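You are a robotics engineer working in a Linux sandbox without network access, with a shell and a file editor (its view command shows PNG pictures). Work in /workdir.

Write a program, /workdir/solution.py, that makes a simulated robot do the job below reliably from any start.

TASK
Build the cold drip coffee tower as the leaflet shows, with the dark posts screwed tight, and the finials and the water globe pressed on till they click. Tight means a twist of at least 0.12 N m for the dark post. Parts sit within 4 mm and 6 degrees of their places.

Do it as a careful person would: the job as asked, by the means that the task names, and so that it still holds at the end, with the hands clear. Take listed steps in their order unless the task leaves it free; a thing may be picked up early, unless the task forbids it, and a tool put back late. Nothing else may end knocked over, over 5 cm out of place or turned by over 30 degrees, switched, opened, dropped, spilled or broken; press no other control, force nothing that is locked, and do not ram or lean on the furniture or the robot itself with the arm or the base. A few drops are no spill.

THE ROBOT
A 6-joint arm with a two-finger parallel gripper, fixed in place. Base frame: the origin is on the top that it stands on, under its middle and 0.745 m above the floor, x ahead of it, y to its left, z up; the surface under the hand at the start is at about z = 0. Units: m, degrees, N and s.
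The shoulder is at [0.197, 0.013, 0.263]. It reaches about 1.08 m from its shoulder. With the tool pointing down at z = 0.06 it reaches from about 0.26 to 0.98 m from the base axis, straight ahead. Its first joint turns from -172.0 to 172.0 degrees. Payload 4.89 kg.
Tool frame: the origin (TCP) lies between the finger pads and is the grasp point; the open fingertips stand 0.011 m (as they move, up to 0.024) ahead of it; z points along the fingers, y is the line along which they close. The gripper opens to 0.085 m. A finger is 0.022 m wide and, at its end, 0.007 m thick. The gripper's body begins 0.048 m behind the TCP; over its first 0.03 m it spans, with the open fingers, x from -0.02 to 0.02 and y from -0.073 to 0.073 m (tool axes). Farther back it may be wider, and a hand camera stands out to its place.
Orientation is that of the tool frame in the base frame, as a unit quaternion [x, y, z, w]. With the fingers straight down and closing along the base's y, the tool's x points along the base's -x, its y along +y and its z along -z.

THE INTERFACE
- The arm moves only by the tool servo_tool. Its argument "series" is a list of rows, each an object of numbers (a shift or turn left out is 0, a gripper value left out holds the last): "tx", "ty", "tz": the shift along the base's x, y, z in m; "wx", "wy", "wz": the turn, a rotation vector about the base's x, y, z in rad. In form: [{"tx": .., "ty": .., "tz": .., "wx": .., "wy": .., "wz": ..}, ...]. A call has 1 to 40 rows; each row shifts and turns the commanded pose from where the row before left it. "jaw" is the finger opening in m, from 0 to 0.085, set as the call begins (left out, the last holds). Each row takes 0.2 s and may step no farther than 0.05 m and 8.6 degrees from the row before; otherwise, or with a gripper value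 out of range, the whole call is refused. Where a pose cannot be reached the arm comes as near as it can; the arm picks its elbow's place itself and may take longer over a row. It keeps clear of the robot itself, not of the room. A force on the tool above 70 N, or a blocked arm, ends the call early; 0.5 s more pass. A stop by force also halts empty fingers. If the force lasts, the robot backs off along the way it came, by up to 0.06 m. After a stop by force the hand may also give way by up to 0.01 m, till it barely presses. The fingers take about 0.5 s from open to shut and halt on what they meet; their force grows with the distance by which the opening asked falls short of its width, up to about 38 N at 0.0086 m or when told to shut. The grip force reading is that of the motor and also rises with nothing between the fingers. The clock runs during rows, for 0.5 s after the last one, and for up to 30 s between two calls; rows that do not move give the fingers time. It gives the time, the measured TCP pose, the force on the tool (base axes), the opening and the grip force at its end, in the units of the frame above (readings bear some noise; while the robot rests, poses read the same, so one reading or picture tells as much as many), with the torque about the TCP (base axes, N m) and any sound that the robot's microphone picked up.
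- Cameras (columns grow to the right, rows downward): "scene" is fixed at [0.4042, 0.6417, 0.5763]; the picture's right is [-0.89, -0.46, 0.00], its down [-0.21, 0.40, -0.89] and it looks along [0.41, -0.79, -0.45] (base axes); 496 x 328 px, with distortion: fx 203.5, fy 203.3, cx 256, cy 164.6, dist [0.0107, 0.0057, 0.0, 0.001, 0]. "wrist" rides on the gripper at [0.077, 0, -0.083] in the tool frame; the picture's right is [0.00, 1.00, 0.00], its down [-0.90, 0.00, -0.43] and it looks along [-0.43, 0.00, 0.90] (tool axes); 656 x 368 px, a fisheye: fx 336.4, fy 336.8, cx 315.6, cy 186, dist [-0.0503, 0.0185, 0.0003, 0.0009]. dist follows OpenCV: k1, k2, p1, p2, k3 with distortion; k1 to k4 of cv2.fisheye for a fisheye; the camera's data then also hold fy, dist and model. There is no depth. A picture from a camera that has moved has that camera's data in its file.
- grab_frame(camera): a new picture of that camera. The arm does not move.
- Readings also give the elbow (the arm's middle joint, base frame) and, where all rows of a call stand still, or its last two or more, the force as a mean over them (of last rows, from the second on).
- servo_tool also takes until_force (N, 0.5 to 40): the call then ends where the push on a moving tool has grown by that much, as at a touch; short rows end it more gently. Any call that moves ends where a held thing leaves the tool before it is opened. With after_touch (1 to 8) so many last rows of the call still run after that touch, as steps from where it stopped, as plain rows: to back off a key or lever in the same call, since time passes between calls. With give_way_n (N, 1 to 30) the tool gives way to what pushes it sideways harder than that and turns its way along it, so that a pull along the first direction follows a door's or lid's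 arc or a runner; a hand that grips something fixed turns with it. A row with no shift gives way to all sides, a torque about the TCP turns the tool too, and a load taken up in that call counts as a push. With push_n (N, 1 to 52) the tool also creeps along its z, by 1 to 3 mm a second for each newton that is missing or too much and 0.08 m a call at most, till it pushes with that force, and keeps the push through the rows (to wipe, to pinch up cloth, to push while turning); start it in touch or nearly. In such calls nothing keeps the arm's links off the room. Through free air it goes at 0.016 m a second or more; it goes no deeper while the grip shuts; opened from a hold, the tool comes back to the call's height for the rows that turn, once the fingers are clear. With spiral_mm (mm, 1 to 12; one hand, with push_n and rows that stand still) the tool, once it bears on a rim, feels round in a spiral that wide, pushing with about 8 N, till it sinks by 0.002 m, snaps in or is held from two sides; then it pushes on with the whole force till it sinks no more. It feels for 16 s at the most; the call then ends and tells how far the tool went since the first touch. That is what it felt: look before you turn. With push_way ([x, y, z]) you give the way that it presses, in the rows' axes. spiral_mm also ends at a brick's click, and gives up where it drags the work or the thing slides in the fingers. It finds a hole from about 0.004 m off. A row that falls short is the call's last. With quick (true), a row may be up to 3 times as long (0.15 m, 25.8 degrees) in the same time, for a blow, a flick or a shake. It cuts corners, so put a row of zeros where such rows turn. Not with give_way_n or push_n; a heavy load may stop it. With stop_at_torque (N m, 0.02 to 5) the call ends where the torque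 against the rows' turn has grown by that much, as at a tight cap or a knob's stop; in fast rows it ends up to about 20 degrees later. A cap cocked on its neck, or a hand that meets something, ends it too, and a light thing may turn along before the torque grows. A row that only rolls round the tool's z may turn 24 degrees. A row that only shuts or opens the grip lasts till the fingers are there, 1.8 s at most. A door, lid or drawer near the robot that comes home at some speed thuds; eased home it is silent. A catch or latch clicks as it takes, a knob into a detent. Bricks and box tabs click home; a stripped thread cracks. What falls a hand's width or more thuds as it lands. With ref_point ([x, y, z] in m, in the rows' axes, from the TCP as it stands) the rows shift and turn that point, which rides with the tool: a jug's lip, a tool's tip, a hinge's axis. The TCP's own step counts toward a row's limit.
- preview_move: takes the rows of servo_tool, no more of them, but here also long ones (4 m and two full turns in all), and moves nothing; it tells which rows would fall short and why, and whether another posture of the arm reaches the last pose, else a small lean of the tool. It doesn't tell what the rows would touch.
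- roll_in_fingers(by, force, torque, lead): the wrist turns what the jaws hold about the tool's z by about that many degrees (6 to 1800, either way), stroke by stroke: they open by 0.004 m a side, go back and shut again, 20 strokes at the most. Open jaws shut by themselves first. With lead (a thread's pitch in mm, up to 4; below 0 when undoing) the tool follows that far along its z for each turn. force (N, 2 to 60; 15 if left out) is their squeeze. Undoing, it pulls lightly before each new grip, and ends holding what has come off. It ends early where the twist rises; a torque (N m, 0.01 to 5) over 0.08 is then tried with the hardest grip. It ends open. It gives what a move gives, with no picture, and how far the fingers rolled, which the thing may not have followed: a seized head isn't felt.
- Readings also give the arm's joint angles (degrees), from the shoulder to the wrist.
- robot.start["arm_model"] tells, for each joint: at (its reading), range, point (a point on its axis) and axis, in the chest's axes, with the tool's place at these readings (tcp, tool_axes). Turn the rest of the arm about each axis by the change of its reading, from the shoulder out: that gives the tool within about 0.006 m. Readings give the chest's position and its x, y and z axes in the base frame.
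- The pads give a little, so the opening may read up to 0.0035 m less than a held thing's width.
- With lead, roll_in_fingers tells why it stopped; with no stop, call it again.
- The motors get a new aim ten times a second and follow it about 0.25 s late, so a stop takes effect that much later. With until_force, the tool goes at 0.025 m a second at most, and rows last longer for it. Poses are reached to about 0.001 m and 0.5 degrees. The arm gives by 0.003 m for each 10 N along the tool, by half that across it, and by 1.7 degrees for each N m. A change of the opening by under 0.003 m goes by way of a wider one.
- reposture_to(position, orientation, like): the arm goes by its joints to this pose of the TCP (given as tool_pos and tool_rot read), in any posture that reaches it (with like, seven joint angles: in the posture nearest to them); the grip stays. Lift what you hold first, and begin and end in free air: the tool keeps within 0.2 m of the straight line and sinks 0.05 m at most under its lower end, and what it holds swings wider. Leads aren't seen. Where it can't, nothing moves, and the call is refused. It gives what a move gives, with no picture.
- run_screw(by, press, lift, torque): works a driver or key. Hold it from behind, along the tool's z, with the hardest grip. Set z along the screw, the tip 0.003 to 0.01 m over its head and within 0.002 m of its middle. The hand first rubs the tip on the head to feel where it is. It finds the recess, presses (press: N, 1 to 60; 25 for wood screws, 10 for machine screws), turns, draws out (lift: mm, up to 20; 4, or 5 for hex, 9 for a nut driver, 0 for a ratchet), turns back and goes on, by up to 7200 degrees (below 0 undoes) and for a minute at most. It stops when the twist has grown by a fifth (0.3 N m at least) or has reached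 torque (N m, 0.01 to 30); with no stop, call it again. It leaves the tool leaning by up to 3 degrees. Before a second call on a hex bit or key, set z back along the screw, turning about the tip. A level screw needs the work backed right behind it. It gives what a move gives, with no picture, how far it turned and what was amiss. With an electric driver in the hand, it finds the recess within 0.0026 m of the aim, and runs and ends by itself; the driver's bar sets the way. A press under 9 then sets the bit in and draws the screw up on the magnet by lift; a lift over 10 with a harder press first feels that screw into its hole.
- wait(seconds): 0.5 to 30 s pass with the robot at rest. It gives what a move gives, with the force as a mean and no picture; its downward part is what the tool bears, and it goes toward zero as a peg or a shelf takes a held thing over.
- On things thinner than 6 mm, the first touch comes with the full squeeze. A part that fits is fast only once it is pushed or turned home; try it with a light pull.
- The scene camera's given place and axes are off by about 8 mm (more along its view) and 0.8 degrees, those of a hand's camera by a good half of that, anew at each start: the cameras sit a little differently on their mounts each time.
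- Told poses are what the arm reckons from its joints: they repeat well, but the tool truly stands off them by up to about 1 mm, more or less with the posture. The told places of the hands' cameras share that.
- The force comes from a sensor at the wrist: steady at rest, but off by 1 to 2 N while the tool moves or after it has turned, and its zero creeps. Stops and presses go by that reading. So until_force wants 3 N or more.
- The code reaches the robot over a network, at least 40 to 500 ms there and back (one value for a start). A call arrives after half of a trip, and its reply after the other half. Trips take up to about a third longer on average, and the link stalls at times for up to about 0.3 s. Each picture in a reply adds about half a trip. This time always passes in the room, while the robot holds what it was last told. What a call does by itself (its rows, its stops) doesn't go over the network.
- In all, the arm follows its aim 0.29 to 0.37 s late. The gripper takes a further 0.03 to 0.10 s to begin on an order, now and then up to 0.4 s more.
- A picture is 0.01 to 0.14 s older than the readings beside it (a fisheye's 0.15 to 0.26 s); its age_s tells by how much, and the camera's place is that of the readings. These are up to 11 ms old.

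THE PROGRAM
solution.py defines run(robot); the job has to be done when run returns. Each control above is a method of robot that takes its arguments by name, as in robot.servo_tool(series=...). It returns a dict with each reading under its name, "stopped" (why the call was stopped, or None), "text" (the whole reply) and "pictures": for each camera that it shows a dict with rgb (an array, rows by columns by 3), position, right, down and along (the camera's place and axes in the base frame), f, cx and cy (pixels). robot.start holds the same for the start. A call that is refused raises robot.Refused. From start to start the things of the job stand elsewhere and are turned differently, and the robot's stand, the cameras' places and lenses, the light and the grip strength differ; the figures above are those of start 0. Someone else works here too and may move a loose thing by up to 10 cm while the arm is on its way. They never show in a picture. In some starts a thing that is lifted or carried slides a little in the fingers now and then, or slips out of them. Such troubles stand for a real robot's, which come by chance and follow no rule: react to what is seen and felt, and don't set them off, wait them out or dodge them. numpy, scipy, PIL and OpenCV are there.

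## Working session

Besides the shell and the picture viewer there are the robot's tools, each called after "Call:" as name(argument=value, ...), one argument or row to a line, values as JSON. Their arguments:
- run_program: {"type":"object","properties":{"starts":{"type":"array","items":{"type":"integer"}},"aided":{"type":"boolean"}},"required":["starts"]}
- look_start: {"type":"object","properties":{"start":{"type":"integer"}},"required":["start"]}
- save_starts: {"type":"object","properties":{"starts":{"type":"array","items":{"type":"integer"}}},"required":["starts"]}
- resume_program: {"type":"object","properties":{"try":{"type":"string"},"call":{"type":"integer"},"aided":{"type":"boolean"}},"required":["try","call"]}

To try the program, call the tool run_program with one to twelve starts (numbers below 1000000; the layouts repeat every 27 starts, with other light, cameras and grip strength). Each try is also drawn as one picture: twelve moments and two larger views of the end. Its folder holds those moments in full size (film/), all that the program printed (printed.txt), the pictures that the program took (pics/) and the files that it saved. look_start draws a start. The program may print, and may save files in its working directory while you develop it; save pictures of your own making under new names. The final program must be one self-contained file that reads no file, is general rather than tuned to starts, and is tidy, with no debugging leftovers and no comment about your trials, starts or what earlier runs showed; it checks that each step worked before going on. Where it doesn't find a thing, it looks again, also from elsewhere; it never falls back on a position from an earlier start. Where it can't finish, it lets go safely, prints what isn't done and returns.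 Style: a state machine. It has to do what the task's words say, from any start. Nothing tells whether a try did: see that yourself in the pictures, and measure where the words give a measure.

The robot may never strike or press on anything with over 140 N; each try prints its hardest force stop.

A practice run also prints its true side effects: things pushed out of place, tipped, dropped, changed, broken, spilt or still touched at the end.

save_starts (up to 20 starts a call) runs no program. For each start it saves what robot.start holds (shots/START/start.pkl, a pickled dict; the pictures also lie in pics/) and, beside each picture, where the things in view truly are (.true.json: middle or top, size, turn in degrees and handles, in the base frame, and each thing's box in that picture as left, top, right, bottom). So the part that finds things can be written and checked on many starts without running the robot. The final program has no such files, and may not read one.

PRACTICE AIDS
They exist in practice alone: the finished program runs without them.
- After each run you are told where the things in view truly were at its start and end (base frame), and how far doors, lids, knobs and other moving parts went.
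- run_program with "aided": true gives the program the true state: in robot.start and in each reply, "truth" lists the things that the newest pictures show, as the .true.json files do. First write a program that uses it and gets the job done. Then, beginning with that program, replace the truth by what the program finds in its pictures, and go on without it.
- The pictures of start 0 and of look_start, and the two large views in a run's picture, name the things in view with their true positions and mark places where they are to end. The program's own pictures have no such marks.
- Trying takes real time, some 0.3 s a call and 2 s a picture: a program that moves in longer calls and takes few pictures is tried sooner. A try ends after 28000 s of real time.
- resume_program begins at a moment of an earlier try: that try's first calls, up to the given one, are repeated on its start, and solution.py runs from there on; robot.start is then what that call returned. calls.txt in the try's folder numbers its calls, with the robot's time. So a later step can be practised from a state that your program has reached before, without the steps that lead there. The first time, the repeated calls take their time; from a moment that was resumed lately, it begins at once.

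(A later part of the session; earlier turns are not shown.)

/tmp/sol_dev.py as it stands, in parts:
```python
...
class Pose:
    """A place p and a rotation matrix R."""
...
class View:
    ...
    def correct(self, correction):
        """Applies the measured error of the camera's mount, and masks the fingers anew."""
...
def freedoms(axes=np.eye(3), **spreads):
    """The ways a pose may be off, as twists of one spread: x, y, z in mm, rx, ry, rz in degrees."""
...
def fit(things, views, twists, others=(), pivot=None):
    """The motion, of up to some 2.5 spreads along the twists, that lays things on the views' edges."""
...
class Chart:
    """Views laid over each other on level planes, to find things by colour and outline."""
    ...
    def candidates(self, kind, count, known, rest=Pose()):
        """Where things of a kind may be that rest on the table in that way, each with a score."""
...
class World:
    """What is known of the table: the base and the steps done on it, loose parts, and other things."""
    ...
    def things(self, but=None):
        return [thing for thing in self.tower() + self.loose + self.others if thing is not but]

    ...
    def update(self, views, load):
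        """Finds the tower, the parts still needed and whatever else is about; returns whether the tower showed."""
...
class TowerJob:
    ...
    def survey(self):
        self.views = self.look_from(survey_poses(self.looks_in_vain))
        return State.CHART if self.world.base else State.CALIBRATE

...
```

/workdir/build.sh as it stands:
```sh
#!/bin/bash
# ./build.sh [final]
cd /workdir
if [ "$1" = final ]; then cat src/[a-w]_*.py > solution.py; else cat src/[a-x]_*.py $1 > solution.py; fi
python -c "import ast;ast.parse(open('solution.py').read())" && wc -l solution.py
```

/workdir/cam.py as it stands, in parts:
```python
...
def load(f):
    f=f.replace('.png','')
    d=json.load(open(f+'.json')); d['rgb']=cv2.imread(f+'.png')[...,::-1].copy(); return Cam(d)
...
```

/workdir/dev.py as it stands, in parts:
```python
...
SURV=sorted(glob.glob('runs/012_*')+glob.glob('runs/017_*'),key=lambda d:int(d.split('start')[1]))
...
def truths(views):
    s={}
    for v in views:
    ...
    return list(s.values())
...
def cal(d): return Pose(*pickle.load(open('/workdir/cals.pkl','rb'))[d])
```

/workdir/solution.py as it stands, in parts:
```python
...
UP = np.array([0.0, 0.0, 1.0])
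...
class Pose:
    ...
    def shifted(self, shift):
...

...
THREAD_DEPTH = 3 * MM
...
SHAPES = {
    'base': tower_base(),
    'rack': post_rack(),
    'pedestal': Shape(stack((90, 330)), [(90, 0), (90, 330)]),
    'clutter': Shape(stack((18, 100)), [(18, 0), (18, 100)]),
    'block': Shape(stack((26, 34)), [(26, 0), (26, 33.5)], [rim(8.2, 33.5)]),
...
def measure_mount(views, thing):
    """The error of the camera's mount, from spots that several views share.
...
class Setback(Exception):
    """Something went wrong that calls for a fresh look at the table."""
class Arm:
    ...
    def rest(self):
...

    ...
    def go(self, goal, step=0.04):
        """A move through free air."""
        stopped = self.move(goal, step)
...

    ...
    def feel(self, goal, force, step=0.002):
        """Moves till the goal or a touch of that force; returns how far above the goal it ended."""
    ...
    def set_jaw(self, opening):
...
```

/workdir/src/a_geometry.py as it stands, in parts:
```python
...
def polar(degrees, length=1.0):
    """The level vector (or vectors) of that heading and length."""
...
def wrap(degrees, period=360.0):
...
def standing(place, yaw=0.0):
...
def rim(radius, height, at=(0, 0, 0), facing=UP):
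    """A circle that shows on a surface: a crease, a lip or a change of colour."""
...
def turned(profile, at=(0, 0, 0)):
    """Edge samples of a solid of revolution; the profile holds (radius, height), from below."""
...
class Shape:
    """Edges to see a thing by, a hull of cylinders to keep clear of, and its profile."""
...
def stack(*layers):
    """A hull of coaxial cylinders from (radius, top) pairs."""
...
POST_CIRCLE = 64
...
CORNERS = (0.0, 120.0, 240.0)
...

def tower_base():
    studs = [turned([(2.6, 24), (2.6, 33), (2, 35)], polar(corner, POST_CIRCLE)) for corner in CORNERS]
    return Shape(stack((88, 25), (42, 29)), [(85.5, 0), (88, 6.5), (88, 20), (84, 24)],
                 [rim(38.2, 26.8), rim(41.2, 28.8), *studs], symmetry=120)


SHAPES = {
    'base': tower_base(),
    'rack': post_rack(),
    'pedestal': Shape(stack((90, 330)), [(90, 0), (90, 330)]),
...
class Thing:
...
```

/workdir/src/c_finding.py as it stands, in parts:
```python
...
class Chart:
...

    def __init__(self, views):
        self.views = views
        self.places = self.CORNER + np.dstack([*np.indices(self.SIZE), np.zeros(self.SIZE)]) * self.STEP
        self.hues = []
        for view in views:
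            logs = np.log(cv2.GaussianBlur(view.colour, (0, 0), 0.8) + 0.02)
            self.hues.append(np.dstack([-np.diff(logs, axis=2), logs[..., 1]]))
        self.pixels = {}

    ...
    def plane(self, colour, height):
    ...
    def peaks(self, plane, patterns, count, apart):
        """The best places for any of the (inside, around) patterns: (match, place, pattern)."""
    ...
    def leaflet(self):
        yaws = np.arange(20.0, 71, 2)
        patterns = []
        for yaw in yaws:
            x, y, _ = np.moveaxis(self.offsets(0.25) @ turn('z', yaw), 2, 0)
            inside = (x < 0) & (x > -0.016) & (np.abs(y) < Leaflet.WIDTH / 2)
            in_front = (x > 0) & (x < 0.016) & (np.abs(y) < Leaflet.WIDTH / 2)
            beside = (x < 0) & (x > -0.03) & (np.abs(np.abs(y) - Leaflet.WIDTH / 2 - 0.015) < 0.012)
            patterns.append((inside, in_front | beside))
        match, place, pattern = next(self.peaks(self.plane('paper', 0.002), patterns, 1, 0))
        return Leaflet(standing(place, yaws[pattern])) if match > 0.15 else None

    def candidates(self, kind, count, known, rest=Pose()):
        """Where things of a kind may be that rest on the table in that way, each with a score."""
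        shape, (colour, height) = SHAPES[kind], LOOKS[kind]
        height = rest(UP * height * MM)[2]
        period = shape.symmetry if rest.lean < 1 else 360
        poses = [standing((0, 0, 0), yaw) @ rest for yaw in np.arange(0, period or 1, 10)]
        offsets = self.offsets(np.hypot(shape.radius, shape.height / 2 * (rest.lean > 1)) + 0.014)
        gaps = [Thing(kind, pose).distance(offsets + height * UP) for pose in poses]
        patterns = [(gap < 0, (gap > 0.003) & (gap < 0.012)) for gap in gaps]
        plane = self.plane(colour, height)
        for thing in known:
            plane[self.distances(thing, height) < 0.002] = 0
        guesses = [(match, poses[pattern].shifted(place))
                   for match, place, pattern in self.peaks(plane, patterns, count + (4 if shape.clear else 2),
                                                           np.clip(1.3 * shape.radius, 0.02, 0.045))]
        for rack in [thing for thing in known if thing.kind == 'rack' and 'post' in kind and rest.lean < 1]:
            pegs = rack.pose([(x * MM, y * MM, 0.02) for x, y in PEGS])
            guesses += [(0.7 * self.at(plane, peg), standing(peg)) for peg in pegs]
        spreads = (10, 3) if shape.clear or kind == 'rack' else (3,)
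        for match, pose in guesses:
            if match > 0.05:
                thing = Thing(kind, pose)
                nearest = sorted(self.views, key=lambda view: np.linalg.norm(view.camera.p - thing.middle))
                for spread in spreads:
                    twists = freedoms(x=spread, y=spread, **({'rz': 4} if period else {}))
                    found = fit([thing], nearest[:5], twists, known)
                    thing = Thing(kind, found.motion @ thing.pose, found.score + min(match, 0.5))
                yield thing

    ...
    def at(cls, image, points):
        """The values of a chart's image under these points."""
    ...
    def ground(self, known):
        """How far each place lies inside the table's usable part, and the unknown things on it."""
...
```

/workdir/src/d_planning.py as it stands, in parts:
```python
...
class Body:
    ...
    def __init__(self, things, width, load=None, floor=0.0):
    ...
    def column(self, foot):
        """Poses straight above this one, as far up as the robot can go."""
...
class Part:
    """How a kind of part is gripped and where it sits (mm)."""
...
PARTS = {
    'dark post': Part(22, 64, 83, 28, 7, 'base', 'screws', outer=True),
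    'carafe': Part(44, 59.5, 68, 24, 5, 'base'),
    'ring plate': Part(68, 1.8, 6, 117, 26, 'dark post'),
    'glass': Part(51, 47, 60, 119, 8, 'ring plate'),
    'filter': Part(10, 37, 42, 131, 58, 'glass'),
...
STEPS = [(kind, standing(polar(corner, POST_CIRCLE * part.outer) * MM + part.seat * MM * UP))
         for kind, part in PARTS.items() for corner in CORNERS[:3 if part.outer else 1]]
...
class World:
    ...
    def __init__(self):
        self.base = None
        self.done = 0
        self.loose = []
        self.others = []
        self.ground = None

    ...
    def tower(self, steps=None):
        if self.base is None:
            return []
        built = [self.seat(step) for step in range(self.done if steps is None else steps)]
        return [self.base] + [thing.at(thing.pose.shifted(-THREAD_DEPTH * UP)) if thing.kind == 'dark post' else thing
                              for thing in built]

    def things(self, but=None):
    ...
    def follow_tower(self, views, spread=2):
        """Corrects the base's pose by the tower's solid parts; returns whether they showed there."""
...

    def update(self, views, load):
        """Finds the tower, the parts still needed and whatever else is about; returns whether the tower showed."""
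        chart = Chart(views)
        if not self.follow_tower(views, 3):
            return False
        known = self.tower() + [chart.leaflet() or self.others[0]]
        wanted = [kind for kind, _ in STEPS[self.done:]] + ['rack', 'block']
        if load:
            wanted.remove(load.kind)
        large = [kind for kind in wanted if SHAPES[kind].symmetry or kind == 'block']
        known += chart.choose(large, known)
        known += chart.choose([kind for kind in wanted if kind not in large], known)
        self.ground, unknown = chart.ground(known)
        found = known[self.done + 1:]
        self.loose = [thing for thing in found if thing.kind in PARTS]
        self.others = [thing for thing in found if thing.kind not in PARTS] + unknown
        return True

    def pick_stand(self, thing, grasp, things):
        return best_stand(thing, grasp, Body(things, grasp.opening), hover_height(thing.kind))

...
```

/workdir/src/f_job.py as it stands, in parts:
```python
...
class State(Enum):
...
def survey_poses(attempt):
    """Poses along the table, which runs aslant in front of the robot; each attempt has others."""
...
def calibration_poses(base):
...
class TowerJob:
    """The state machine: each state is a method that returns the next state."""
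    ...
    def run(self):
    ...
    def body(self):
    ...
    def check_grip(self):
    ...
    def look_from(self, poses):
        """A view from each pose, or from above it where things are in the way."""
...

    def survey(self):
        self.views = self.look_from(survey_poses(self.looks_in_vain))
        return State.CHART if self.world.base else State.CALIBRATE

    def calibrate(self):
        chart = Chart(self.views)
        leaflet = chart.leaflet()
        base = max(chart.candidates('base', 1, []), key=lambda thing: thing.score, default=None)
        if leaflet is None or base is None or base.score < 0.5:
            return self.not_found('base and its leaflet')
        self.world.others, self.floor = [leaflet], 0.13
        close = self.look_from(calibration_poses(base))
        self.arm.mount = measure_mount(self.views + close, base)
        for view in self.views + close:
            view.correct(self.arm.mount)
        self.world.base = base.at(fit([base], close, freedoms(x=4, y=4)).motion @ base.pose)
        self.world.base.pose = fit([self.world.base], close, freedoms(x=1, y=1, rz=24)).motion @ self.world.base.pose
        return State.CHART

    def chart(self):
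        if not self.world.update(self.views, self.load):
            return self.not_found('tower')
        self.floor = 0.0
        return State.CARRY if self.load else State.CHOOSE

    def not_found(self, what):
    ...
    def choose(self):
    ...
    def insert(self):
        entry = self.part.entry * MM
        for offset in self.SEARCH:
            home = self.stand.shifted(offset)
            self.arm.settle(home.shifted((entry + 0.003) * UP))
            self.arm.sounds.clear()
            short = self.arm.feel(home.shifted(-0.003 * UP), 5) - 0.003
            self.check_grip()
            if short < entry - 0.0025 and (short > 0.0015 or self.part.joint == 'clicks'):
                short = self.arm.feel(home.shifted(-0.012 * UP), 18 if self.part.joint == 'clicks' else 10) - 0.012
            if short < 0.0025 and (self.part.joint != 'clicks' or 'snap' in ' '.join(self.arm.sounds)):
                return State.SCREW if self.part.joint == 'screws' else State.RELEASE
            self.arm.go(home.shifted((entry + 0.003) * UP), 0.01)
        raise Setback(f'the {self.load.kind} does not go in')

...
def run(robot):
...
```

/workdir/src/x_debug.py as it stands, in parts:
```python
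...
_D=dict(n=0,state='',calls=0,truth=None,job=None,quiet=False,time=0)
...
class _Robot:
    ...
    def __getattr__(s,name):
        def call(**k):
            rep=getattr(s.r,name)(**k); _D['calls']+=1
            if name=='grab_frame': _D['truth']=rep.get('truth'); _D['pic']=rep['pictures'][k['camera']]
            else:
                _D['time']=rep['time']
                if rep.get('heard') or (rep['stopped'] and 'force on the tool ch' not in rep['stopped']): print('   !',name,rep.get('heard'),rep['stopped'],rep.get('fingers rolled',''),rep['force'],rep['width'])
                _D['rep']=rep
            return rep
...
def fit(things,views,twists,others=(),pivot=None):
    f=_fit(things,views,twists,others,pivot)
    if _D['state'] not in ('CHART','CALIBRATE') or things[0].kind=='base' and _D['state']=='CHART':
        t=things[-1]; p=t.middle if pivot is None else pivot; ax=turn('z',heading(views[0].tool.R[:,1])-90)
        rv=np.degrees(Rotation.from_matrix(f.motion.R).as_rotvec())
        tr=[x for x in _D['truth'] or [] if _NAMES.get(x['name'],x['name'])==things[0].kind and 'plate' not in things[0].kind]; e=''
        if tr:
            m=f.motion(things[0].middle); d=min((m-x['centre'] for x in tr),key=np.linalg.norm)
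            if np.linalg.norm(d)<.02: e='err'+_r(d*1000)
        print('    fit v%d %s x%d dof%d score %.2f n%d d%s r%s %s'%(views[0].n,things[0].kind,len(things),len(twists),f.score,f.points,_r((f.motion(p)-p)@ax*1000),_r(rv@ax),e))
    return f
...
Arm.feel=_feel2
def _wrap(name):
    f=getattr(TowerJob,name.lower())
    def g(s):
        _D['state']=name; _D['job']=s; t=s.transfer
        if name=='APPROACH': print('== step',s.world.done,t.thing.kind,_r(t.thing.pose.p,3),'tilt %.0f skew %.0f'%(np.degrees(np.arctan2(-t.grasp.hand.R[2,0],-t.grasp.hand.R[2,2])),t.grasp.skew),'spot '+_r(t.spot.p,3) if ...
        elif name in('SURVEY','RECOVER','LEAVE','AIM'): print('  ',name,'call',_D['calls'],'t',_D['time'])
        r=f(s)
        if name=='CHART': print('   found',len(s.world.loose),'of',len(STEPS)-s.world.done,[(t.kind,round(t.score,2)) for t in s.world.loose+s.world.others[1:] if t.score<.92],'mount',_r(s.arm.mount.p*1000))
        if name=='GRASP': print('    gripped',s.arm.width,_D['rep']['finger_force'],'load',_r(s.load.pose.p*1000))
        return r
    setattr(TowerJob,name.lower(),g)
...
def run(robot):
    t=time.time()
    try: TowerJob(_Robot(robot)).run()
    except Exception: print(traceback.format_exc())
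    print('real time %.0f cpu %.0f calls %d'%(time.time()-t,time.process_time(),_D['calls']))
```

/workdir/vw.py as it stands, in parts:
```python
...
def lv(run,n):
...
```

View /workdir/pics/m1.png

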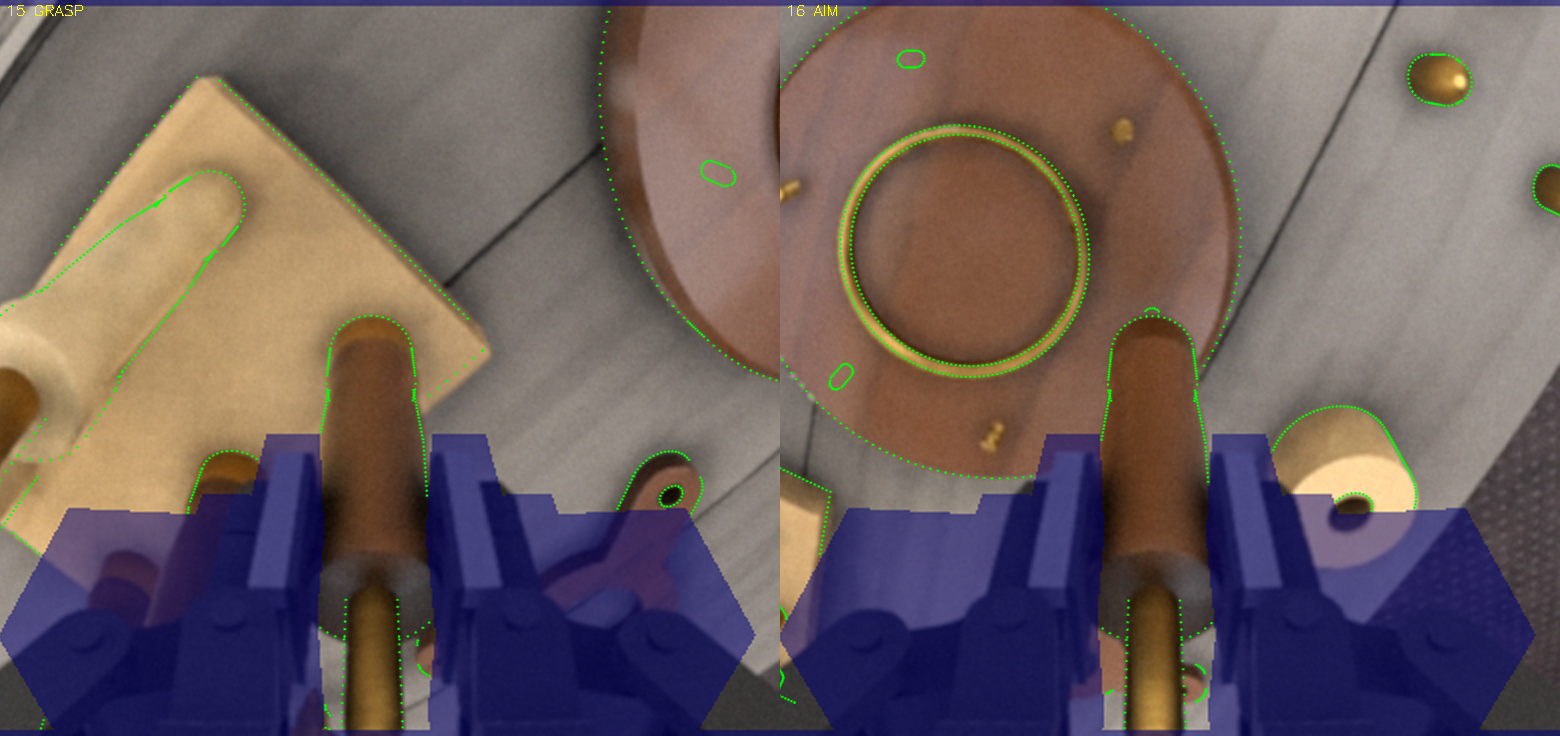

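```bash
cd /workdir; python - <<'E'
a=open('src/a_geometry.py').read()
i=a.index("def tower_base():"); j=a.index("SHAPES = {")
a=a[:i]+'''def base_studs():
    spots = [polar(corner, POST_CIRCLE) for corner in CORNERS]
    return Shape([(x, y, 3, 24, 35) for x, y, _ in spots],
                 edges=[turned([(2.6, 24), (2.6, 33), (2, 35)], spot) for spot in spots], symmetry=120)


'''+a[j:]
a=a.replace("""    'base': tower_base(),
""","""    'base': Shape(stack((88, 24), (41, 27)), [(85.5, 0), (88, 6.5), (88, 20), (84, 24)],
                  [rim(38.2, 26.8), rim(41.2, 28.8)]),
    'studs': base_studs(),
""")
open('src/a_geometry.py','w').write(a)
E
cat > t9.py <<'E'
from vw import *
for d in SURV:
    V=survey(d,cal(d)); b=dict(truths(V))['base']; out=[]
    for views in (V[5:],V[:5]):
        r=[]
        for yaw in range(0,120,8):
            t=Thing('studs',standing(b.p,yaw)); f=fit([t],views,freedoms(x=.5,y=.5,rz=2),[],b.p); r.append((round(f.score,2),round(wrap((f.motion@t.pose).yaw-b.yaw,120),1)))
        r.sort(reverse=True); out.append((r[0],[x for x in r if abs(x[1])>3][0]))
    print(d[9:],*[str(o).replace('np.float64','') for o in out])
for n0 in (17,30,43,54):
    V=[lv('018',n) for n in range(n0,n0+5)]; ch=Chart(V)
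    print([(t.pose.p[:2].round(3).tolist(),round(t.pose.yaw),round(t.score,2)) for t in ch.candidates('rack',1,[])])
rk=[t for t in lv('018',16).things if t.kind=='rack'][0]; print(rk.pose.p,rk.pose.yaw,fit([rk],V,freedoms(x=1,y=1,rz=1)).score)
E
python t9.py
```

```text
start0 ((0.74, (-0.2)), (0.01, (5.4))) ((0.61, (-0.3)), (0.06, (8.6)))
start1 ((0.74, (-0.0)), (0.02, (-33.5))) ((0.63, (0.0)), (0.03, (14.6)))
start2 ((0.74, (0.3)), (0.02, (-35.2))) ((0.53, (0.5)), (0.04, (-10.6)))
start3 ((0.76, (0.5)), (0.05, (6.2))) ((0.6, (0.6)), (0.08, (7.4)))
start4 ((0.71, (0.5)), (0.02, (-10.5))) ((0.71, (0.6)), (0.02, (-33.4)))
start5 ((0.65, (-0.1)), (0.02, (18.6))) ((0.55, (0.2)), (0.03, (10.7)))
start6 ((0.72, (0.4)), (0.02, (-17.8))) ((0.57, (0.3)), (0.02, (-9.5)))
start7 ((0.75, (-0.2)), (0.01, (59.3))) ((0.55, (-0.3)), (0.03, (9.0)))
start8 ((0.73, (0.3)), (0.03, (14.4))) ((0.62, (0.2)), (0.01, (-59.4)))
start9 ((0.7, (0.4)), (0.05, (6.6))) ((0.65, (0.1)), (0.08, (7.1)))
start10 ((0.73, (0.5)), (0.02, (-10.0))) ((0.59, (0.5)), (0.04, (10.0)))
start11 ((0.71, (-0.0)), (0.03, (5.6))) ((0.56, (-0.1)), (0.03, (14.5)))
start12 ((0.72, (-0.2)), (0.01, (53.8))) ((0.61, (-0.3)), (0.05, (-5.5)))
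start13 ((0.71, (0.4)), (0.01, (19.5))) ((0.59, (0.6)), (0.03, (-20.1)))
start14 ((0.76, (0.5)), (0.02, (57.6))) ((0.64, (0.5)), (0.06, (4.8)))
[([0.701, -0.318], 135, 1.09), ([0.658, -0.276], 104, 0.48), ([0.701, -0.318], 135, 0.9)]
[([0.701, -0.318], 135, 1.13), ([0.702, -0.362], 45, 0.7), ([0.657, -0.318], 45, 0.69)]
[([0.701, -0.318], 135, 1.22), ([0.701, -0.362], 45, 0.79), ([0.657, -0.318], 45, 0.71)]
[([0.701, -0.318], 135, 1.21), ([0.657, -0.318], 45, 0.74), ([0.701, -0.362], 45, 0.79)]
[ 0.70143944 -0.31736249  0.        ] 134.7124826002864 0.7132533590200258
```

```bash
cd /workdir; cat > t9.py <<'E'
from vw import *
for n0 in (1,17,30,64):
    V=[lv('018',n) for n in range(n0,n0+5)]; m=Pose(*lv('018',17).d['mount'])
    for v in V: v.correct(m)
    w=World(); w.base=lv('018',17).things[0]; w.others=[t for t in lv('018',17).things if t.kind=='leaflet']
    w.update(V,None); print([(t.kind,round(t.score,2)) for t in w.loose+w.others[1:] if t.kind!='clutter'],w.others[0].pose.p,w.others[0].pose.yaw)
E
python t9.py; python vw.py 018 1 17 19 21 z=1.1
```

```text
[('valve plate', 1.35), ('ring plate', 1.32), ('finial', 1.4), ('finial', 1.4), ('finial', 1.39), ('dish', 1.33), ('filter', 1.24), ('valve', 1.18), ('dark post', np.float32(1.18)), ('dark post', np.float32(1.15)), ('dark post', np.float32(1.14)), ('globe', 1.14), ('lid', 1.12), ('pale post', 1.12), ('pale post', 1.06), ('pale post', 1.04), ('glass', 1.02), ('carafe', 1.0), ('block', 1.42), ('rack', 0.95)] [ 0.468 -0.234  0.   ] 46.0
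[('valve plate', 1.4), ('finial', 1.37), ('finial', 1.37), ('finial', 1.31), ('dish', 1.27), ('filter', 1.24), ('globe', 1.14), ('lid', 1.13), ('carafe', 1.01), ('glass', 0.97), ('dark post', 0.8), ('pale post', 0.77)] [ 0.846 -0.014  0.   ] 46.0
[('valve plate', 1.4), ('finial', 1.39), ('finial', 1.36), ('dish', 1.29), ('filter', 1.24), ('finial', 1.17), ('globe', 1.14), ('lid', 1.11), ('carafe', 1.02), ('glass', 0.97), ('pale post', 0.79), ('dark post', 0.78), ('pale post', 0.75)] [ 0.85  -0.018  0.   ] 46.0
[('ring plate', 1.36), ('filter', 1.15), ('pale post', np.float32(1.04)), ('pale post', 0.98), ('pale post', np.float32(0.97)), ('glass', 0.93), ('valve', 0.84), ('lid', 0.83), ('block', 1.42), ('rack', 1.31)] [0.622 0.21  0.   ] 43.99999999999999
```

View /workdir/pics/m1.png

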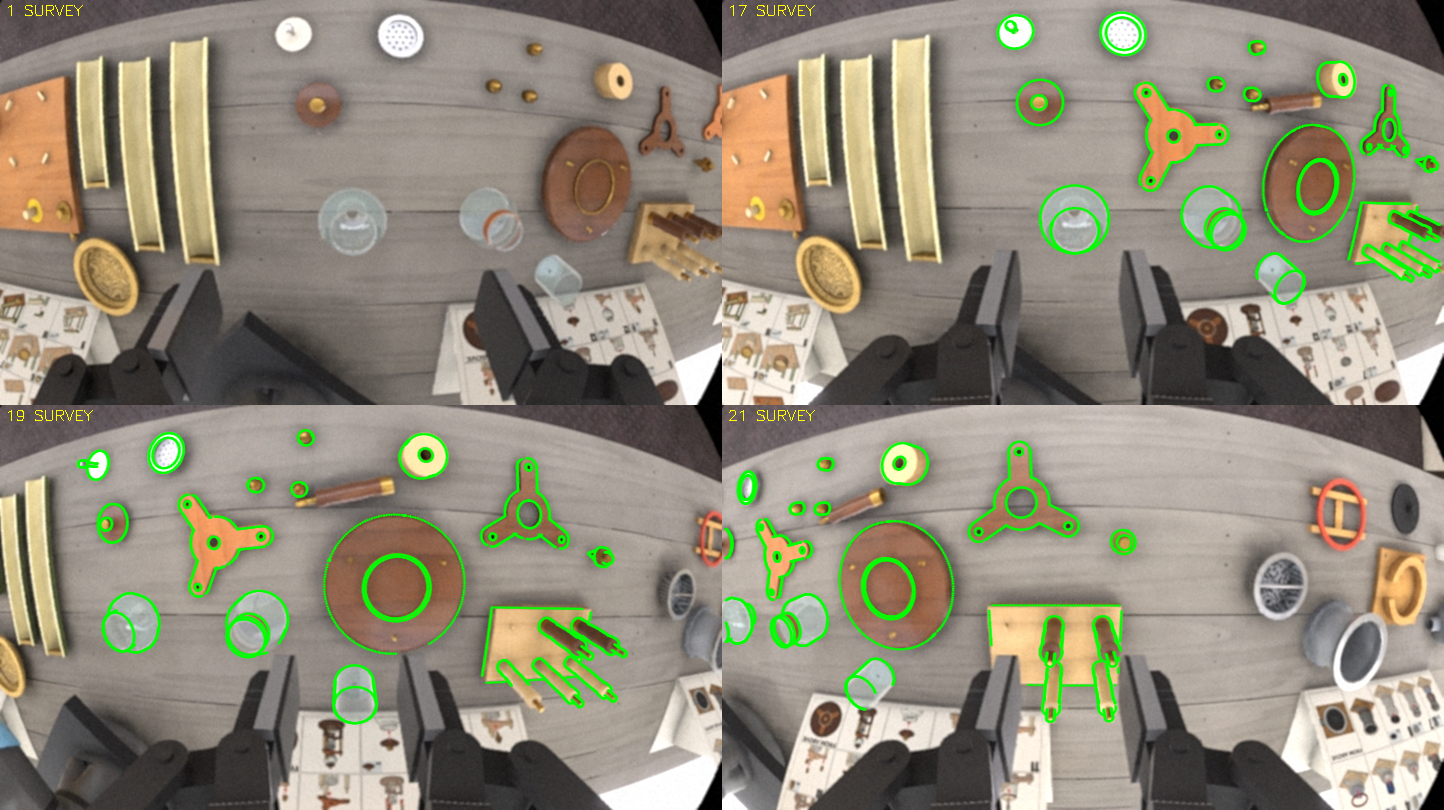

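```bash
cd /workdir; python - <<'E'
c=open('src/c_finding.py').read()
c=c.replace("""        match, place, pattern = next(self.peaks(self.plane('paper', 0.002), patterns, 1, 0))
""","""        plane = self.plane('paper', 0.002) - 0.5 * self.plane('table', 0.002)
        match, place, pattern = next(self.peaks(plane, patterns, 1, 0))
""")
c=c.replace('''    def __init__(self, views):
        self.views = views
''','''    def __init__(self, views, hints=()):
        self.views, self.hints = views, hints
''')
c=c.replace("""        spreads = (10, 3)""","""        guesses += [(0.3, hint.pose) for hint in self.hints if hint.kind == kind and rest.lean < 1]
        spreads = (10, 3)""")
open('src/c_finding.py','w').write(c)

s=open('src/d_planning.py').read()
s=s.replace("""        return [self.base] + [thing.at(thing.pose.shifted(-THREAD_DEPTH * UP)) if thing.kind == 'dark post' else thing
                              for thing in built]
""","""        built = [thing.at(thing.pose.shifted(-THREAD_DEPTH * UP)) if thing.kind == 'dark post' else thing
                 for thing in built]
        return [self.base, Thing('studs', self.base.pose), *built]
""")
s=s.replace("""    'dark post': Part(22, 64, 83, 28, 7, 'base',""","""    'dark post': Part(22, 64, 83, 28, 7, 'studs',""")
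s=s.replace("""    'carafe': Part(44, 59.5, 68, 24, 5, 'base'),""","""    'carafe': Part(44, 59.5, 68, 24, 5, 'base'),""")
i=s.index("    def update(self, views, load):"); j=s.index("    def pick_stand(")
s=s[:i]+'''    def find_tower(self, chart):
        """Looks for the tower all over the table, at every turn; returns whether it showed."""
        base = max(chart.candidates('base', 1, []), key=lambda thing: thing.score, default=None)
        if base is None or base.score < 0.55:
            return False
        trials = []
        for yaw in range(0, 360 if self.done else 120, 8):
            self.base = base.at(standing(base.pose.p, yaw))
            tower = self.tower()
            marks = [thing for thing in tower if thing.kind in ('studs', 'dark post', 'pale post', 'finial')]
            found = fit(marks, chart.views, freedoms(x=0.5, y=0.5, rz=2), tower, base.pose.p)
            trials.append((found.score, found.motion @ self.base.pose))
        score, self.base.pose = max(trials, key=lambda trial: trial[0])
        return score > 0.3

    def update(self, views, load):
        """Finds the tower, the parts still needed and whatever else is about; returns whether the tower showed."""
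        chart = Chart(views, self.loose + self.others)
        if not self.follow_tower(views, 3) and not self.find_tower(chart):
            return False
        known = self.tower() + [self.leaflet]
        wanted = [kind for kind, _ in STEPS[self.done:]] + ['rack', 'block']
        if load:
            wanted.remove(load.kind)
        large = [kind for kind in wanted if SHAPES[kind].symmetry or kind == 'block']
        found = chart.choose(large, known)
        found += chart.choose([kind for kind in wanted if kind not in large], known + found)
        self.ground, unknown = chart.ground(known + found)
        self.loose = [thing for thing in found if thing.kind in PARTS]
        self.others = [self.leaflet] + [thing for thing in found if thing.kind not in PARTS] + unknown
        return True

'''+s[j:]
s=s.replace("        self.base = None\n","        self.leaflet = None\n        self.base = None\n")
open('src/d_planning.py','w').write(s)

f=open('src/f_job.py').read()
i=f.index("    def survey(self):"); j=f.index("    def chart(self):")
f=f[:i]+'''    def survey(self):
        if not self.load and self.arm.width < 0.08:
            self.arm.go(self.body().column(self.arm.aim)[:5][-1])
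            self.arm.set_jaw(0.085)
        self.views = self.look_from(survey_poses(self.looks_in_vain))
        return State.CHART if self.world.leaflet else State.CALIBRATE

    def calibrate(self):
        chart = Chart(self.views)
        leaflet = chart.leaflet()
        base = max(chart.candidates('base', 1, []), key=lambda thing: thing.score, default=None)
        if leaflet is None or base is None or base.score < 0.5:
            return self.not_found('base and its leaflet')
        self.world.others, self.floor = [leaflet], 0.13
        close = self.look_from(calibration_poses(base))
        self.arm.mount = measure_mount(self.views + close, base)
        for view in self.views + close:
            view.correct(self.arm.mount)
        if not self.world.find_tower(Chart(self.views + close)):
            return self.not_found('studs of the base')
        self.world.leaflet = Chart(self.views).leaflet() or leaflet
        return State.CHART

'''+f[j:]
f=f.replace("""            short = self.arm.feel(home.shifted(-0.003 * UP), 5) - 0.003
            self.check_grip()
""","""            short = self.arm.feel(home.shifted(-0.005 * UP), 5) - 0.005
            self.check_grip()
            if short < -0.0025:
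                self.arm.go(home.shifted((entry + 0.003) * UP), 0.01)
                raise Setback(f'the {self.load.kind} finds nothing to sit on')
""")
open('src/f_job.py','w').write(f)

x=open('src/x_debug.py').read()
x=x.replace("def _wrap(name):",'''def _dump(o):
    if isinstance(o,(list,tuple)): return [_dump(a) for a in o]
    if type(o).__name__ in('Pose','Thing','Leaflet','World','Transfer','Grasp','Stand'): return {'#':type(o).__name__,**{k:_dump(v) for k,v in o.__dict__.items()}}
    if isinstance(o,np.ndarray) and o.size>1000: return {'#':'img','png':cv2.imencode('.png',np.uint8(np.clip(o*1000,0,255)))[1]}
    return o
def _undump(o):
    if isinstance(o,list): return [_undump(a) for a in o]
    if isinstance(o,dict) and o.get('#')=='img': return cv2.imdecode(o['png'],0)/1000
    if isinstance(o,dict) and '#' in o:
        c=globals()[o['#']]; r=c.__new__(c); r.__dict__.update({k:_undump(v) for k,v in o.items() if k!='#'}); return r
    return o
_SNAP=None
def _snap(s,name):
    d={k:_dump(v) for k,v in s.__dict__.items() if k not in('robot','arm','views')}
    pickle.dump((name,d,_dump(s.arm.mount),_dump(s.arm.aim),_D['calls'],_D['n']),open('s%04d_%s.pkl'%(_D['calls'],name),'wb'))
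def _restore(j):
    import base64,zlib
    name,d,m,a,_D['calls'],_D['n']=pickle.loads(zlib.decompress(base64.b64decode(_SNAP)))
    j.__dict__.update({k:_undump(v) for k,v in d.items()}); j.arm.mount=_undump(m); j.arm.aim=_undump(a)
    if j.transfer:
        for t in j.world.loose:
            if t.kind==j.transfer.thing.kind and np.allclose(t.pose.p,j.transfer.thing.pose.p): j.transfer.thing=t
    real=TowerJob.survey
    def first(s): TowerJob.survey=real; return State[name]
    TowerJob.survey=first
def _wrap(name):''')
x=x.replace("        r=f(s)\n","        if name in('CHOOSE','AIM','SURVEY','CARRY','RECOVER','INSERT'): _snap(s,name)\n        r=f(s)\n")
x=x.replace("    try: TowerJob(_Robot(robot)).run()\n","    try:\n        j=TowerJob(_Robot(robot))\n        if _SNAP: _restore(j)\n        j.run()\n")
x=x.replace("    if _D['state'] not in ('CHART','CALIBRATE') or things[0].kind=='base' and _D['state']=='CHART':","    if _D['state'] not in ('CHART','CALIBRATE') or things[0].kind=='base' and len(things)>1:")
x=x.replace("if rep.get('heard') or (rep['stopped'] and","if rep.get('heard') or name=='roll_in_fingers' or (rep['stopped'] and")
x=x.replace("'[]+'","'[]+'")
open('src/x_debug.py','w').write(x)
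E
cat > resume.sh <<'E'
#!/bin/bash
# ./resume.sh runs/NNN_startK/s0123_STATE.pkl [extra.py] : builds solution.py that goes on from that snapshot
cd /workdir; ./build.sh $2; python -c "
import sys,base64,zlib
print('_SNAP=%r'%base64.b64encode(zlib.compress(open('$1','rb').read())))" >> solution.py
E
chmod +x resume.sh; cat > t9.py <<'E'
from vw import *
for d in SURV:
    V=survey(d); L0=Chart(V[:5]).leaflet(); V=survey(d,cal(d)); b=dict(truths(V))['base']; w=World(); t=time.time(); ok=w.find_tower(Chart(V)); W=pickle.load(open('pics/world%s.pkl'%d.split('start')[1],'rb'))[0][0]
    print(d[9:],ok,((w.base.pose.p-b.p)*1000).round(1),round(wrap(w.base.pose.yaw-b.yaw,120),1),(L0.pose.p-W[1]).round(3),round(L0.pose.yaw),'%.0fs'%(time.time()-t))
V=[lv('018',n) for n in range(17,22)]; print(Chart(V).leaflet().pose.p)
E
python t9.py; ./build.sh
```

```text
start0 True [0.1 0.1 0. ] -0.2 [0.002 0.004 0.   ] 44 1s
start1 True [-0.9 -0.1  0. ] -0.0 [0.002 0.002 0.   ] 44 1s
start2 True [-0.9  0.4  0. ] 0.2 [ 0.006 -0.004  0.   ] 44 1s
start3 True [-1.  -0.1  0. ] 0.5 [-0.008 -0.004  0.   ] 44 1s
start4 True [-0.2  0.6  0. ] 0.5 [-0.004  0.004  0.   ] 44 1s
start5 True [0.6 2.2 0. ] -0.1 [ 0.01  -0.004  0.   ] 40 1s
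start6 True [ 0.3 -0.2  0. ] 0.3 [ 0.004 -0.006  0.   ] 44 1s
start7 True [ 0.1 -0.7  0. ] -0.3 [-0.002  0.012  0.   ] 46 1s
start8 True [-0.4  1.   0. ] 0.2 [-0.004  0.002  0.   ] 46 1s
start9 True [ 0.8 -0.6  0. ] 0.2 [-0.01   0.008  0.   ] 44 1s
start10 True [-0.6  0.9  0. ] 0.6 [-0.044  0.042  0.   ] 46 1s
start11 True [-0.5 -0.6  0. ] -0.0 [0.004 0.006 0.   ] 46 1s
start12 True [ 0.2 -0.7  0. ] -0.2 [-0.012  0.     0.   ] 44 1s
start13 True [-0.8 -0.7  0. ] 0.4 [0.002 0.008 0.   ] 46 1s
start14 True [-0.9 -0.2  0. ] 0.5 [0.    0.002 0.   ] 44 1s
[ 0.474 -0.24   0.   ]
1550 solution.py
```

Call:
run_program(
  starts=[1,5],
  aided=true,
)

```text
start 1: the program ran to its end; ended at 1804 s after 851 calls; force stops 0; side effects: none; picture: runs/019_start1/film.png
truly, at the start (base frame, m): tower base middle [0.605, -0.102, 0.018], turned 135.0 degrees; pale post middle [0.724, -0.379, 0.082], turned 135.0 degrees; pale post middle [0.682, -0.337, 0.082], turned 135.0 degrees; pale post middle [0.64, -0.294, 0.082], turned 135.0 degrees; coffee carafe middle [0.449, -0.013, 0.041], turned -127.0 degrees; wide ring plate middle [0.814, -0.148, 0.005], turned -43.0 degrees; grounds glass middle [0.473, -0.165, 0.035], turned -46.0 degrees; ceramic filter middle [0.432, 0.329, 0.025], turned 109.0 degrees; drip dish middle [0.521, 0.234, 0.009], turned -43.0 degrees; valve plate middle [0.995, -0.265, 0.005], turned -45.0 degrees; drip valve middle [0.856, -0.278, 0.026], turned 81.0 degrees; globe lid middle [0.39, 0.243, 0.016], turned 118.0 degrees; dark post middle [0.767, -0.337, 0.079], turned 135.0 degrees; brass finial middle [0.571, 0.109, 0.013], turned -88.0 degrees; dark post middle [0.725, -0.294, 0.079], turned 135.0 degrees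; brass finial middle [0.604, 0.065, 0.013], turned 58.0 degrees
truly, at the end (base frame, m): tower base middle [0.604, -0.102, 0.018], turned 135.0 degrees; pale post middle [0.665, -0.118, 0.188], turned 158.0 degrees; pale post middle [0.558, -0.147, 0.188], turned -142.0 degrees; pale post middle [0.587, -0.039, 0.188], turned 99.0 degrees; coffee carafe middle [0.604, -0.101, 0.065], turned -122.0 degrees; wide ring plate middle [0.6, -0.085, 0.121], turned 15.0 degrees; grounds glass middle [0.604, -0.1, 0.153], turned -67.0 degrees; ceramic filter middle [0.604, -0.099, 0.155], turned 38.0 degrees; drip dish middle [0.603, -0.101, 0.19], turned 161.0 degrees; valve plate middle [0.619, -0.105, 0.235], turned -105.0 degrees; drip valve middle [0.602, -0.101, 0.236], turned 96.0 degrees; globe lid middle [0.601, -0.101, 0.338], turned 72.0 degrees; dark post middle [0.666, -0.119, 0.083], turned 85.0 degrees; brass finial middle [0.587, -0.039, 0.253], turned -64.0 degrees; dark post middle [0.558, -0.147, 0.083], turned 107.0 degrees; brass finial middle [0.558, -0.147, 0.253], turned -5.0 degrees
   fit v96 valve plate x1 dof3 score 0.90 n187 d[0.1 -0.0 0.0] r[0.0 0.0 0.0] 
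    feel 5 from [-0.2 0.2 37.8] to [0.5 -0.3 3.6] F [0.3, 0.4, 0.3] w 0.0279
    fit v97 base x16 dof3 score 0.77 n1008 d[-0.4 -0.0 0.0] r[0.0 0.0 -0.0] err[-1.5 0.9 -4.5]
    fit v97 valve x1 dof3 score 0.75 n99 d[-0.6 -0.2 -0.4] r[0.0 0.0 0.0] err[-1.1 -0.1 1.6]
== step 16 globe [0.321 0.117 0.000] tilt -8 skew 0  call 798 t 1707.9
    fit v98 globe x1 dof2 score 0.72 n337 d[1.2 -1.1 0.0] r[0.0 0.0 0.0] 
    feel 6 from [-0.5 -0.2 38.0] to [0.3 -0.3 -0.5] F [0.0, 0.4, 0.1] w 0.0747
    fit v99 globe x1 dof2 score 0.77 n213 d[0.6 -0.5 0.0] r[0.0 0.0 0.0] 
    gripped 0.0516 35.8 load [-10.7 -0.5 85.4]
   AIM call 812 t 1736.0
    fit v100 globe x1 dof3 score 0.70 n213 d[0.0 -0.0 0.0] r[0.0 0.0 0.0] 
    fit v100 base x16 dof3 score 0.73 n457 d[0.2 0.1 0.0] r[0.0 0.0 -0.0] err[-1.3 0.9 -4.5]
    fit v100 valve x1 dof2 score 0.00 n0 d[0.0 0.0 0.0] r[0.0 0.0 0.0] err[-0.3 -0.1 2.0]
   ! servo_tool snap stopped in row 11: the force on the tool changed by as much as was asked; the commanded pose now lies on the row's line, as far along as the tool got  [0.6, -0.2, -2.0] 0.0516
    feel 5 from [-0.1 -0.1 21.2] to [0.9 -0.3 4.6] F [0.7, -0.3, -2.3] w 0.0516
    feel 18 from [0.9 -0.3 11.6] to [0.7 -0.5 11.1] F [-0.4, 0.5, 0.5] w 0.0516
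    fit v101 base x16 dof3 score 0.71 n458 d[-0.3 -0.3 0.0] r[0.0 0.0 0.2] err[-1.7 0.7 -4.5]
    fit v101 globe x1 dof3 score 0.64 n339 d[-1.1 -0.3 -0.1] r[0.0 0.0 0.0] 
== step 17 lid [0.389 0.245 0.000] tilt -0 skew 0  call 824 t 1755.2
    fit v102 lid x1 dof2 score 0.87 n156 d[1.0 -1.2 0.0] r[0.0 0.0 0.0] err[0.0 0.1 -0.5]
    feel 6 from [0.1 0.4 37.9] to [0.1 0.1 0.6] F [0.3, -0.8, -0.4] w 0.0396
    fit v103 lid x1 dof2 score 0.72 n104 d[0.0 0.1 0.0] r[0.0 0.0 0.0] err[0.0 0.3 -0.5]
    gripped 0.0177 36.3 load [-0.4 -0.2 43.1]
   AIM call 838 t 1783.5
    fit v104 lid x1 dof3 score 0.80 n104 d[-0.0 0.1 0.0] r[0.0 0.0 0.0] err[0.1 -0.2 0.5]
    fit v104 base x16 dof3 score 0.74 n540 d[-0.3 0.7 0.0] r[0.0 0.0 -0.0] err[-1.6 1.5 -4.5]
    fit v104 globe x1 dof2 score 0.65 n173 d[-0.6 -0.7 0.0] r[0.0 0.0 0.0] 
    feel 5 from [0.6 -0.4 14.6] to [-0.3 -0.5 4.8] F [1.1, -0.7, 0.3] w 0.0177
    fit v105 base x17 dof3 score 0.68 n663 d[-0.2 -0.1 0.0] r[0.0 0.0 0.1] err[-1.9 1.5 -4.5]
    fit v105 lid x1 dof3 score 0.85 n156 d[-1.1 -0.8 -0.6] r[0.0 0.0 0.0] err[-0.2 0.3 0.4]
   LEAVE call 850 t 1801.4
The tower is built.
real time 1905 cpu 54 calls 851

start 5: the program ran to its end; ended at 1223 s after 582 calls; force stops 0; side effects: none; picture: runs/019_start5/film.png
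truly, at the start (base frame, m): tower base middle [0.654, -0.187, 0.018], turned 131.0 degrees; pale post middle [0.836, -0.484, 0.082], turned 127.0 degrees; pale post middle [0.799, -0.436, 0.082], turned 127.0 degrees; pale post middle [0.763, -0.388, 0.082], turned 127.0 degrees; coffee carafe middle [0.517, -0.059, 0.041], turned 116.0 degrees; wide ring plate middle [0.865, -0.232, 0.005], turned -44.0 degrees; grounds glass middle [0.503, 0.105, 0.035], turned 131.0 degrees; ceramic filter middle [0.727, -0.056, 0.025], turned -59.0 degrees; drip dish middle [0.594, 0.144, 0.009], turned 53.0 degrees; valve plate middle [0.973, -0.361, 0.005], turned 132.0 degrees; drip valve middle [0.988, -0.21, 0.026], turned 86.0 degrees; globe lid middle [0.597, 0.023, 0.016], turned -4.0 degrees; dark post middle [0.883, -0.447, 0.079], turned 127.0 degrees; brass finial middle [0.318, 0.117, 0.013], turned -57.0 degrees; dark post middle [0.847, -0.4, 0.079], turned 127.0 degrees; brass finial middle [0.488, 0.17, 0.013], turned 141.0 degrees
truly, at the end (base frame, m): tower base middle [0.654, -0.186, 0.018], turned 130.0 degrees; pale post middle [0.714, -0.207, 0.188], turned 147.0 degrees; pale post middle [0.605, -0.227, 0.188], turned -153.0 degrees; pale post middle [0.642, -0.122, 0.188], turned 87.0 degrees; coffee carafe middle [0.654, -0.184, 0.065], turned 116.0 degrees; wide ring plate middle [0.651, -0.169, 0.121], turned 10.0 degrees; grounds glass middle [0.654, -0.184, 0.153], turned 103.0 degrees; ceramic filter middle [0.655, -0.183, 0.155], turned -68.0 degrees; drip dish middle [0.655, -0.184, 0.19], turned 23.0 degrees; valve plate middle [0.641, -0.195, 0.235], turned 130.0 degrees; drip valve middle [0.654, -0.184, 0.236], turned 100.0 degrees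; globe lid middle [0.654, -0.183, 0.338], turned -23.0 degrees; dark post middle [0.714, -0.207, 0.083], turned 18.0 degrees; brass finial middle [0.714, -0.207, 0.253], turned -90.0 degrees; dark post middle [0.605, -0.227, 0.083], turned 97.0 degrees; brass finial middle [0.642, -0.122, 0.253], turned 100.0 degrees
r[0.0 0.0 -0.0] err[0.8 2.6 -4.5]
    fit v82 valve plate x1 dof3 score 0.91 n188 d[-0.0 0.0 0.0] r[0.0 0.0 0.0] 
    feel 5 from [-0.3 -0.3 37.0] to [-0.5 -0.7 4.7] F [0.2, 0.0, 0.2] w 0.0281
    fit v83 base x16 dof3 score 0.78 n922 d[-0.1 -0.0 0.0] r[0.0 0.0 0.0] err[0.6 2.6 -4.5]
    fit v83 valve x1 dof3 score 0.72 n102 d[-0.5 0.4 -0.1] r[0.0 0.0 0.0] err[0.3 1.2 1.9]
== step 16 globe [0.313 -0.029 0.000] tilt -8 skew 0  call 530 t 1143.4
    fit v84 globe x1 dof2 score 0.65 n344 d[1.8 -1.4 0.0] r[0.0 0.0 0.0] 
    feel 6 from [-0.1 0.2 38.5] to [0.1 0.3 -0.2] F [0.4, 0.2, 0.0] w 0.0747
    fit v85 globe x1 dof2 score 0.74 n204 d[0.3 1.1 0.0] r[0.0 0.0 0.0] 
    gripped 0.0496 24.8 load [-9.7 -0.4 85.8]
   AIM call 543 t 1166.2
    fit v86 globe x1 dof3 score 0.76 n204 d[-0.0 0.0 0.1] r[0.0 0.0 0.0] 
    fit v86 base x16 dof3 score 0.73 n447 d[0.0 0.1 0.0] r[0.0 0.0 -0.1] err[0.7 2.7 -4.5]
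    fit v86 valve x1 dof2 score 0.00 n0 d[0.0 0.0 0.0] r[0.0 0.0 0.0] err[0.7 0.7 2.0]
   ! servo_tool snap stopped in row 12: the force on the tool changed by as much as was asked; the commanded pose now lies on the row's line, as far along as the tool got  [0.0, -0.2, -1.3] 0.0496
    feel 5 from [0.1 -1.0 20.8] to [0.1 -0.5 4.9] F [0.1, 0.0, -1.1] w 0.0496
    feel 18 from [0.1 -0.5 11.9] to [0.2 -0.6 11.4] F [-0.3, -0.2, -0.2] w 0.0496
    fit v87 base x16 dof3 score 0.72 n397 d[-0.0 0.1 0.0] r[0.0 0.0 0.1] err[0.7 2.8 -4.5]
    fit v87 globe x1 dof3 score 0.69 n346 d[-0.9 -0.0 -0.2] r[0.0 0.0 0.0] 
== step 17 lid [0.599 0.026 0.000] tilt -0 skew 0  call 557 t 1185.1
    fit v88 lid x1 dof2 score 0.84 n156 d[-0.0 -1.5 0.0] r[0.0 0.0 0.0] err[1.4 1.6 -0.5]
    feel 6 from [0.0 -0.5 37.8] to [0.2 -0.3 0.2] F [0.0, 0.0, 0.0] w 0.04
    fit v89 lid x1 dof2 score 0.77 n99 d[-0.1 0.2 0.0] r[0.0 0.0 0.0] err[1.3 0.8 -0.5]
    gripped 0.0178 24.7 load [0.8 -0.1 42.2]
   AIM call 571 t 1208.4
    fit v90 lid x1 dof3 score 0.79 n99 d[-0.1 0.1 0.4] r[0.0 0.0 0.0] err[0.3 0.7 0.2]
    fit v90 base x16 dof3 score 0.78 n517 d[-0.3 0.0 0.0] r[0.0 0.0 -0.0] err[0.5 3.0 -4.5]
    fit v90 globe x1 dof2 score 0.75 n167 d[-0.8 0.2 0.0] r[0.0 0.0 0.0] 
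    feel 5 from [-0.1 0.4 14.7] to [0.0 -0.0 4.2] F [0.0, 0.4, 0.3] w 0.0178
    fit v91 base x17 dof3 score 0.75 n644 d[-0.3 0.9 0.0] r[0.0 0.0 0.1] err[0.6 3.9 -4.5]
    fit v91 lid x1 dof3 score 0.87 n154 d[-0.7 0.5 -0.1] r[0.0 0.0 0.0] err[0.3 1.7 0.9]
   LEAVE call 581 t 1221.2
The tower is built.
real time 1130 cpu 35 calls 582
```

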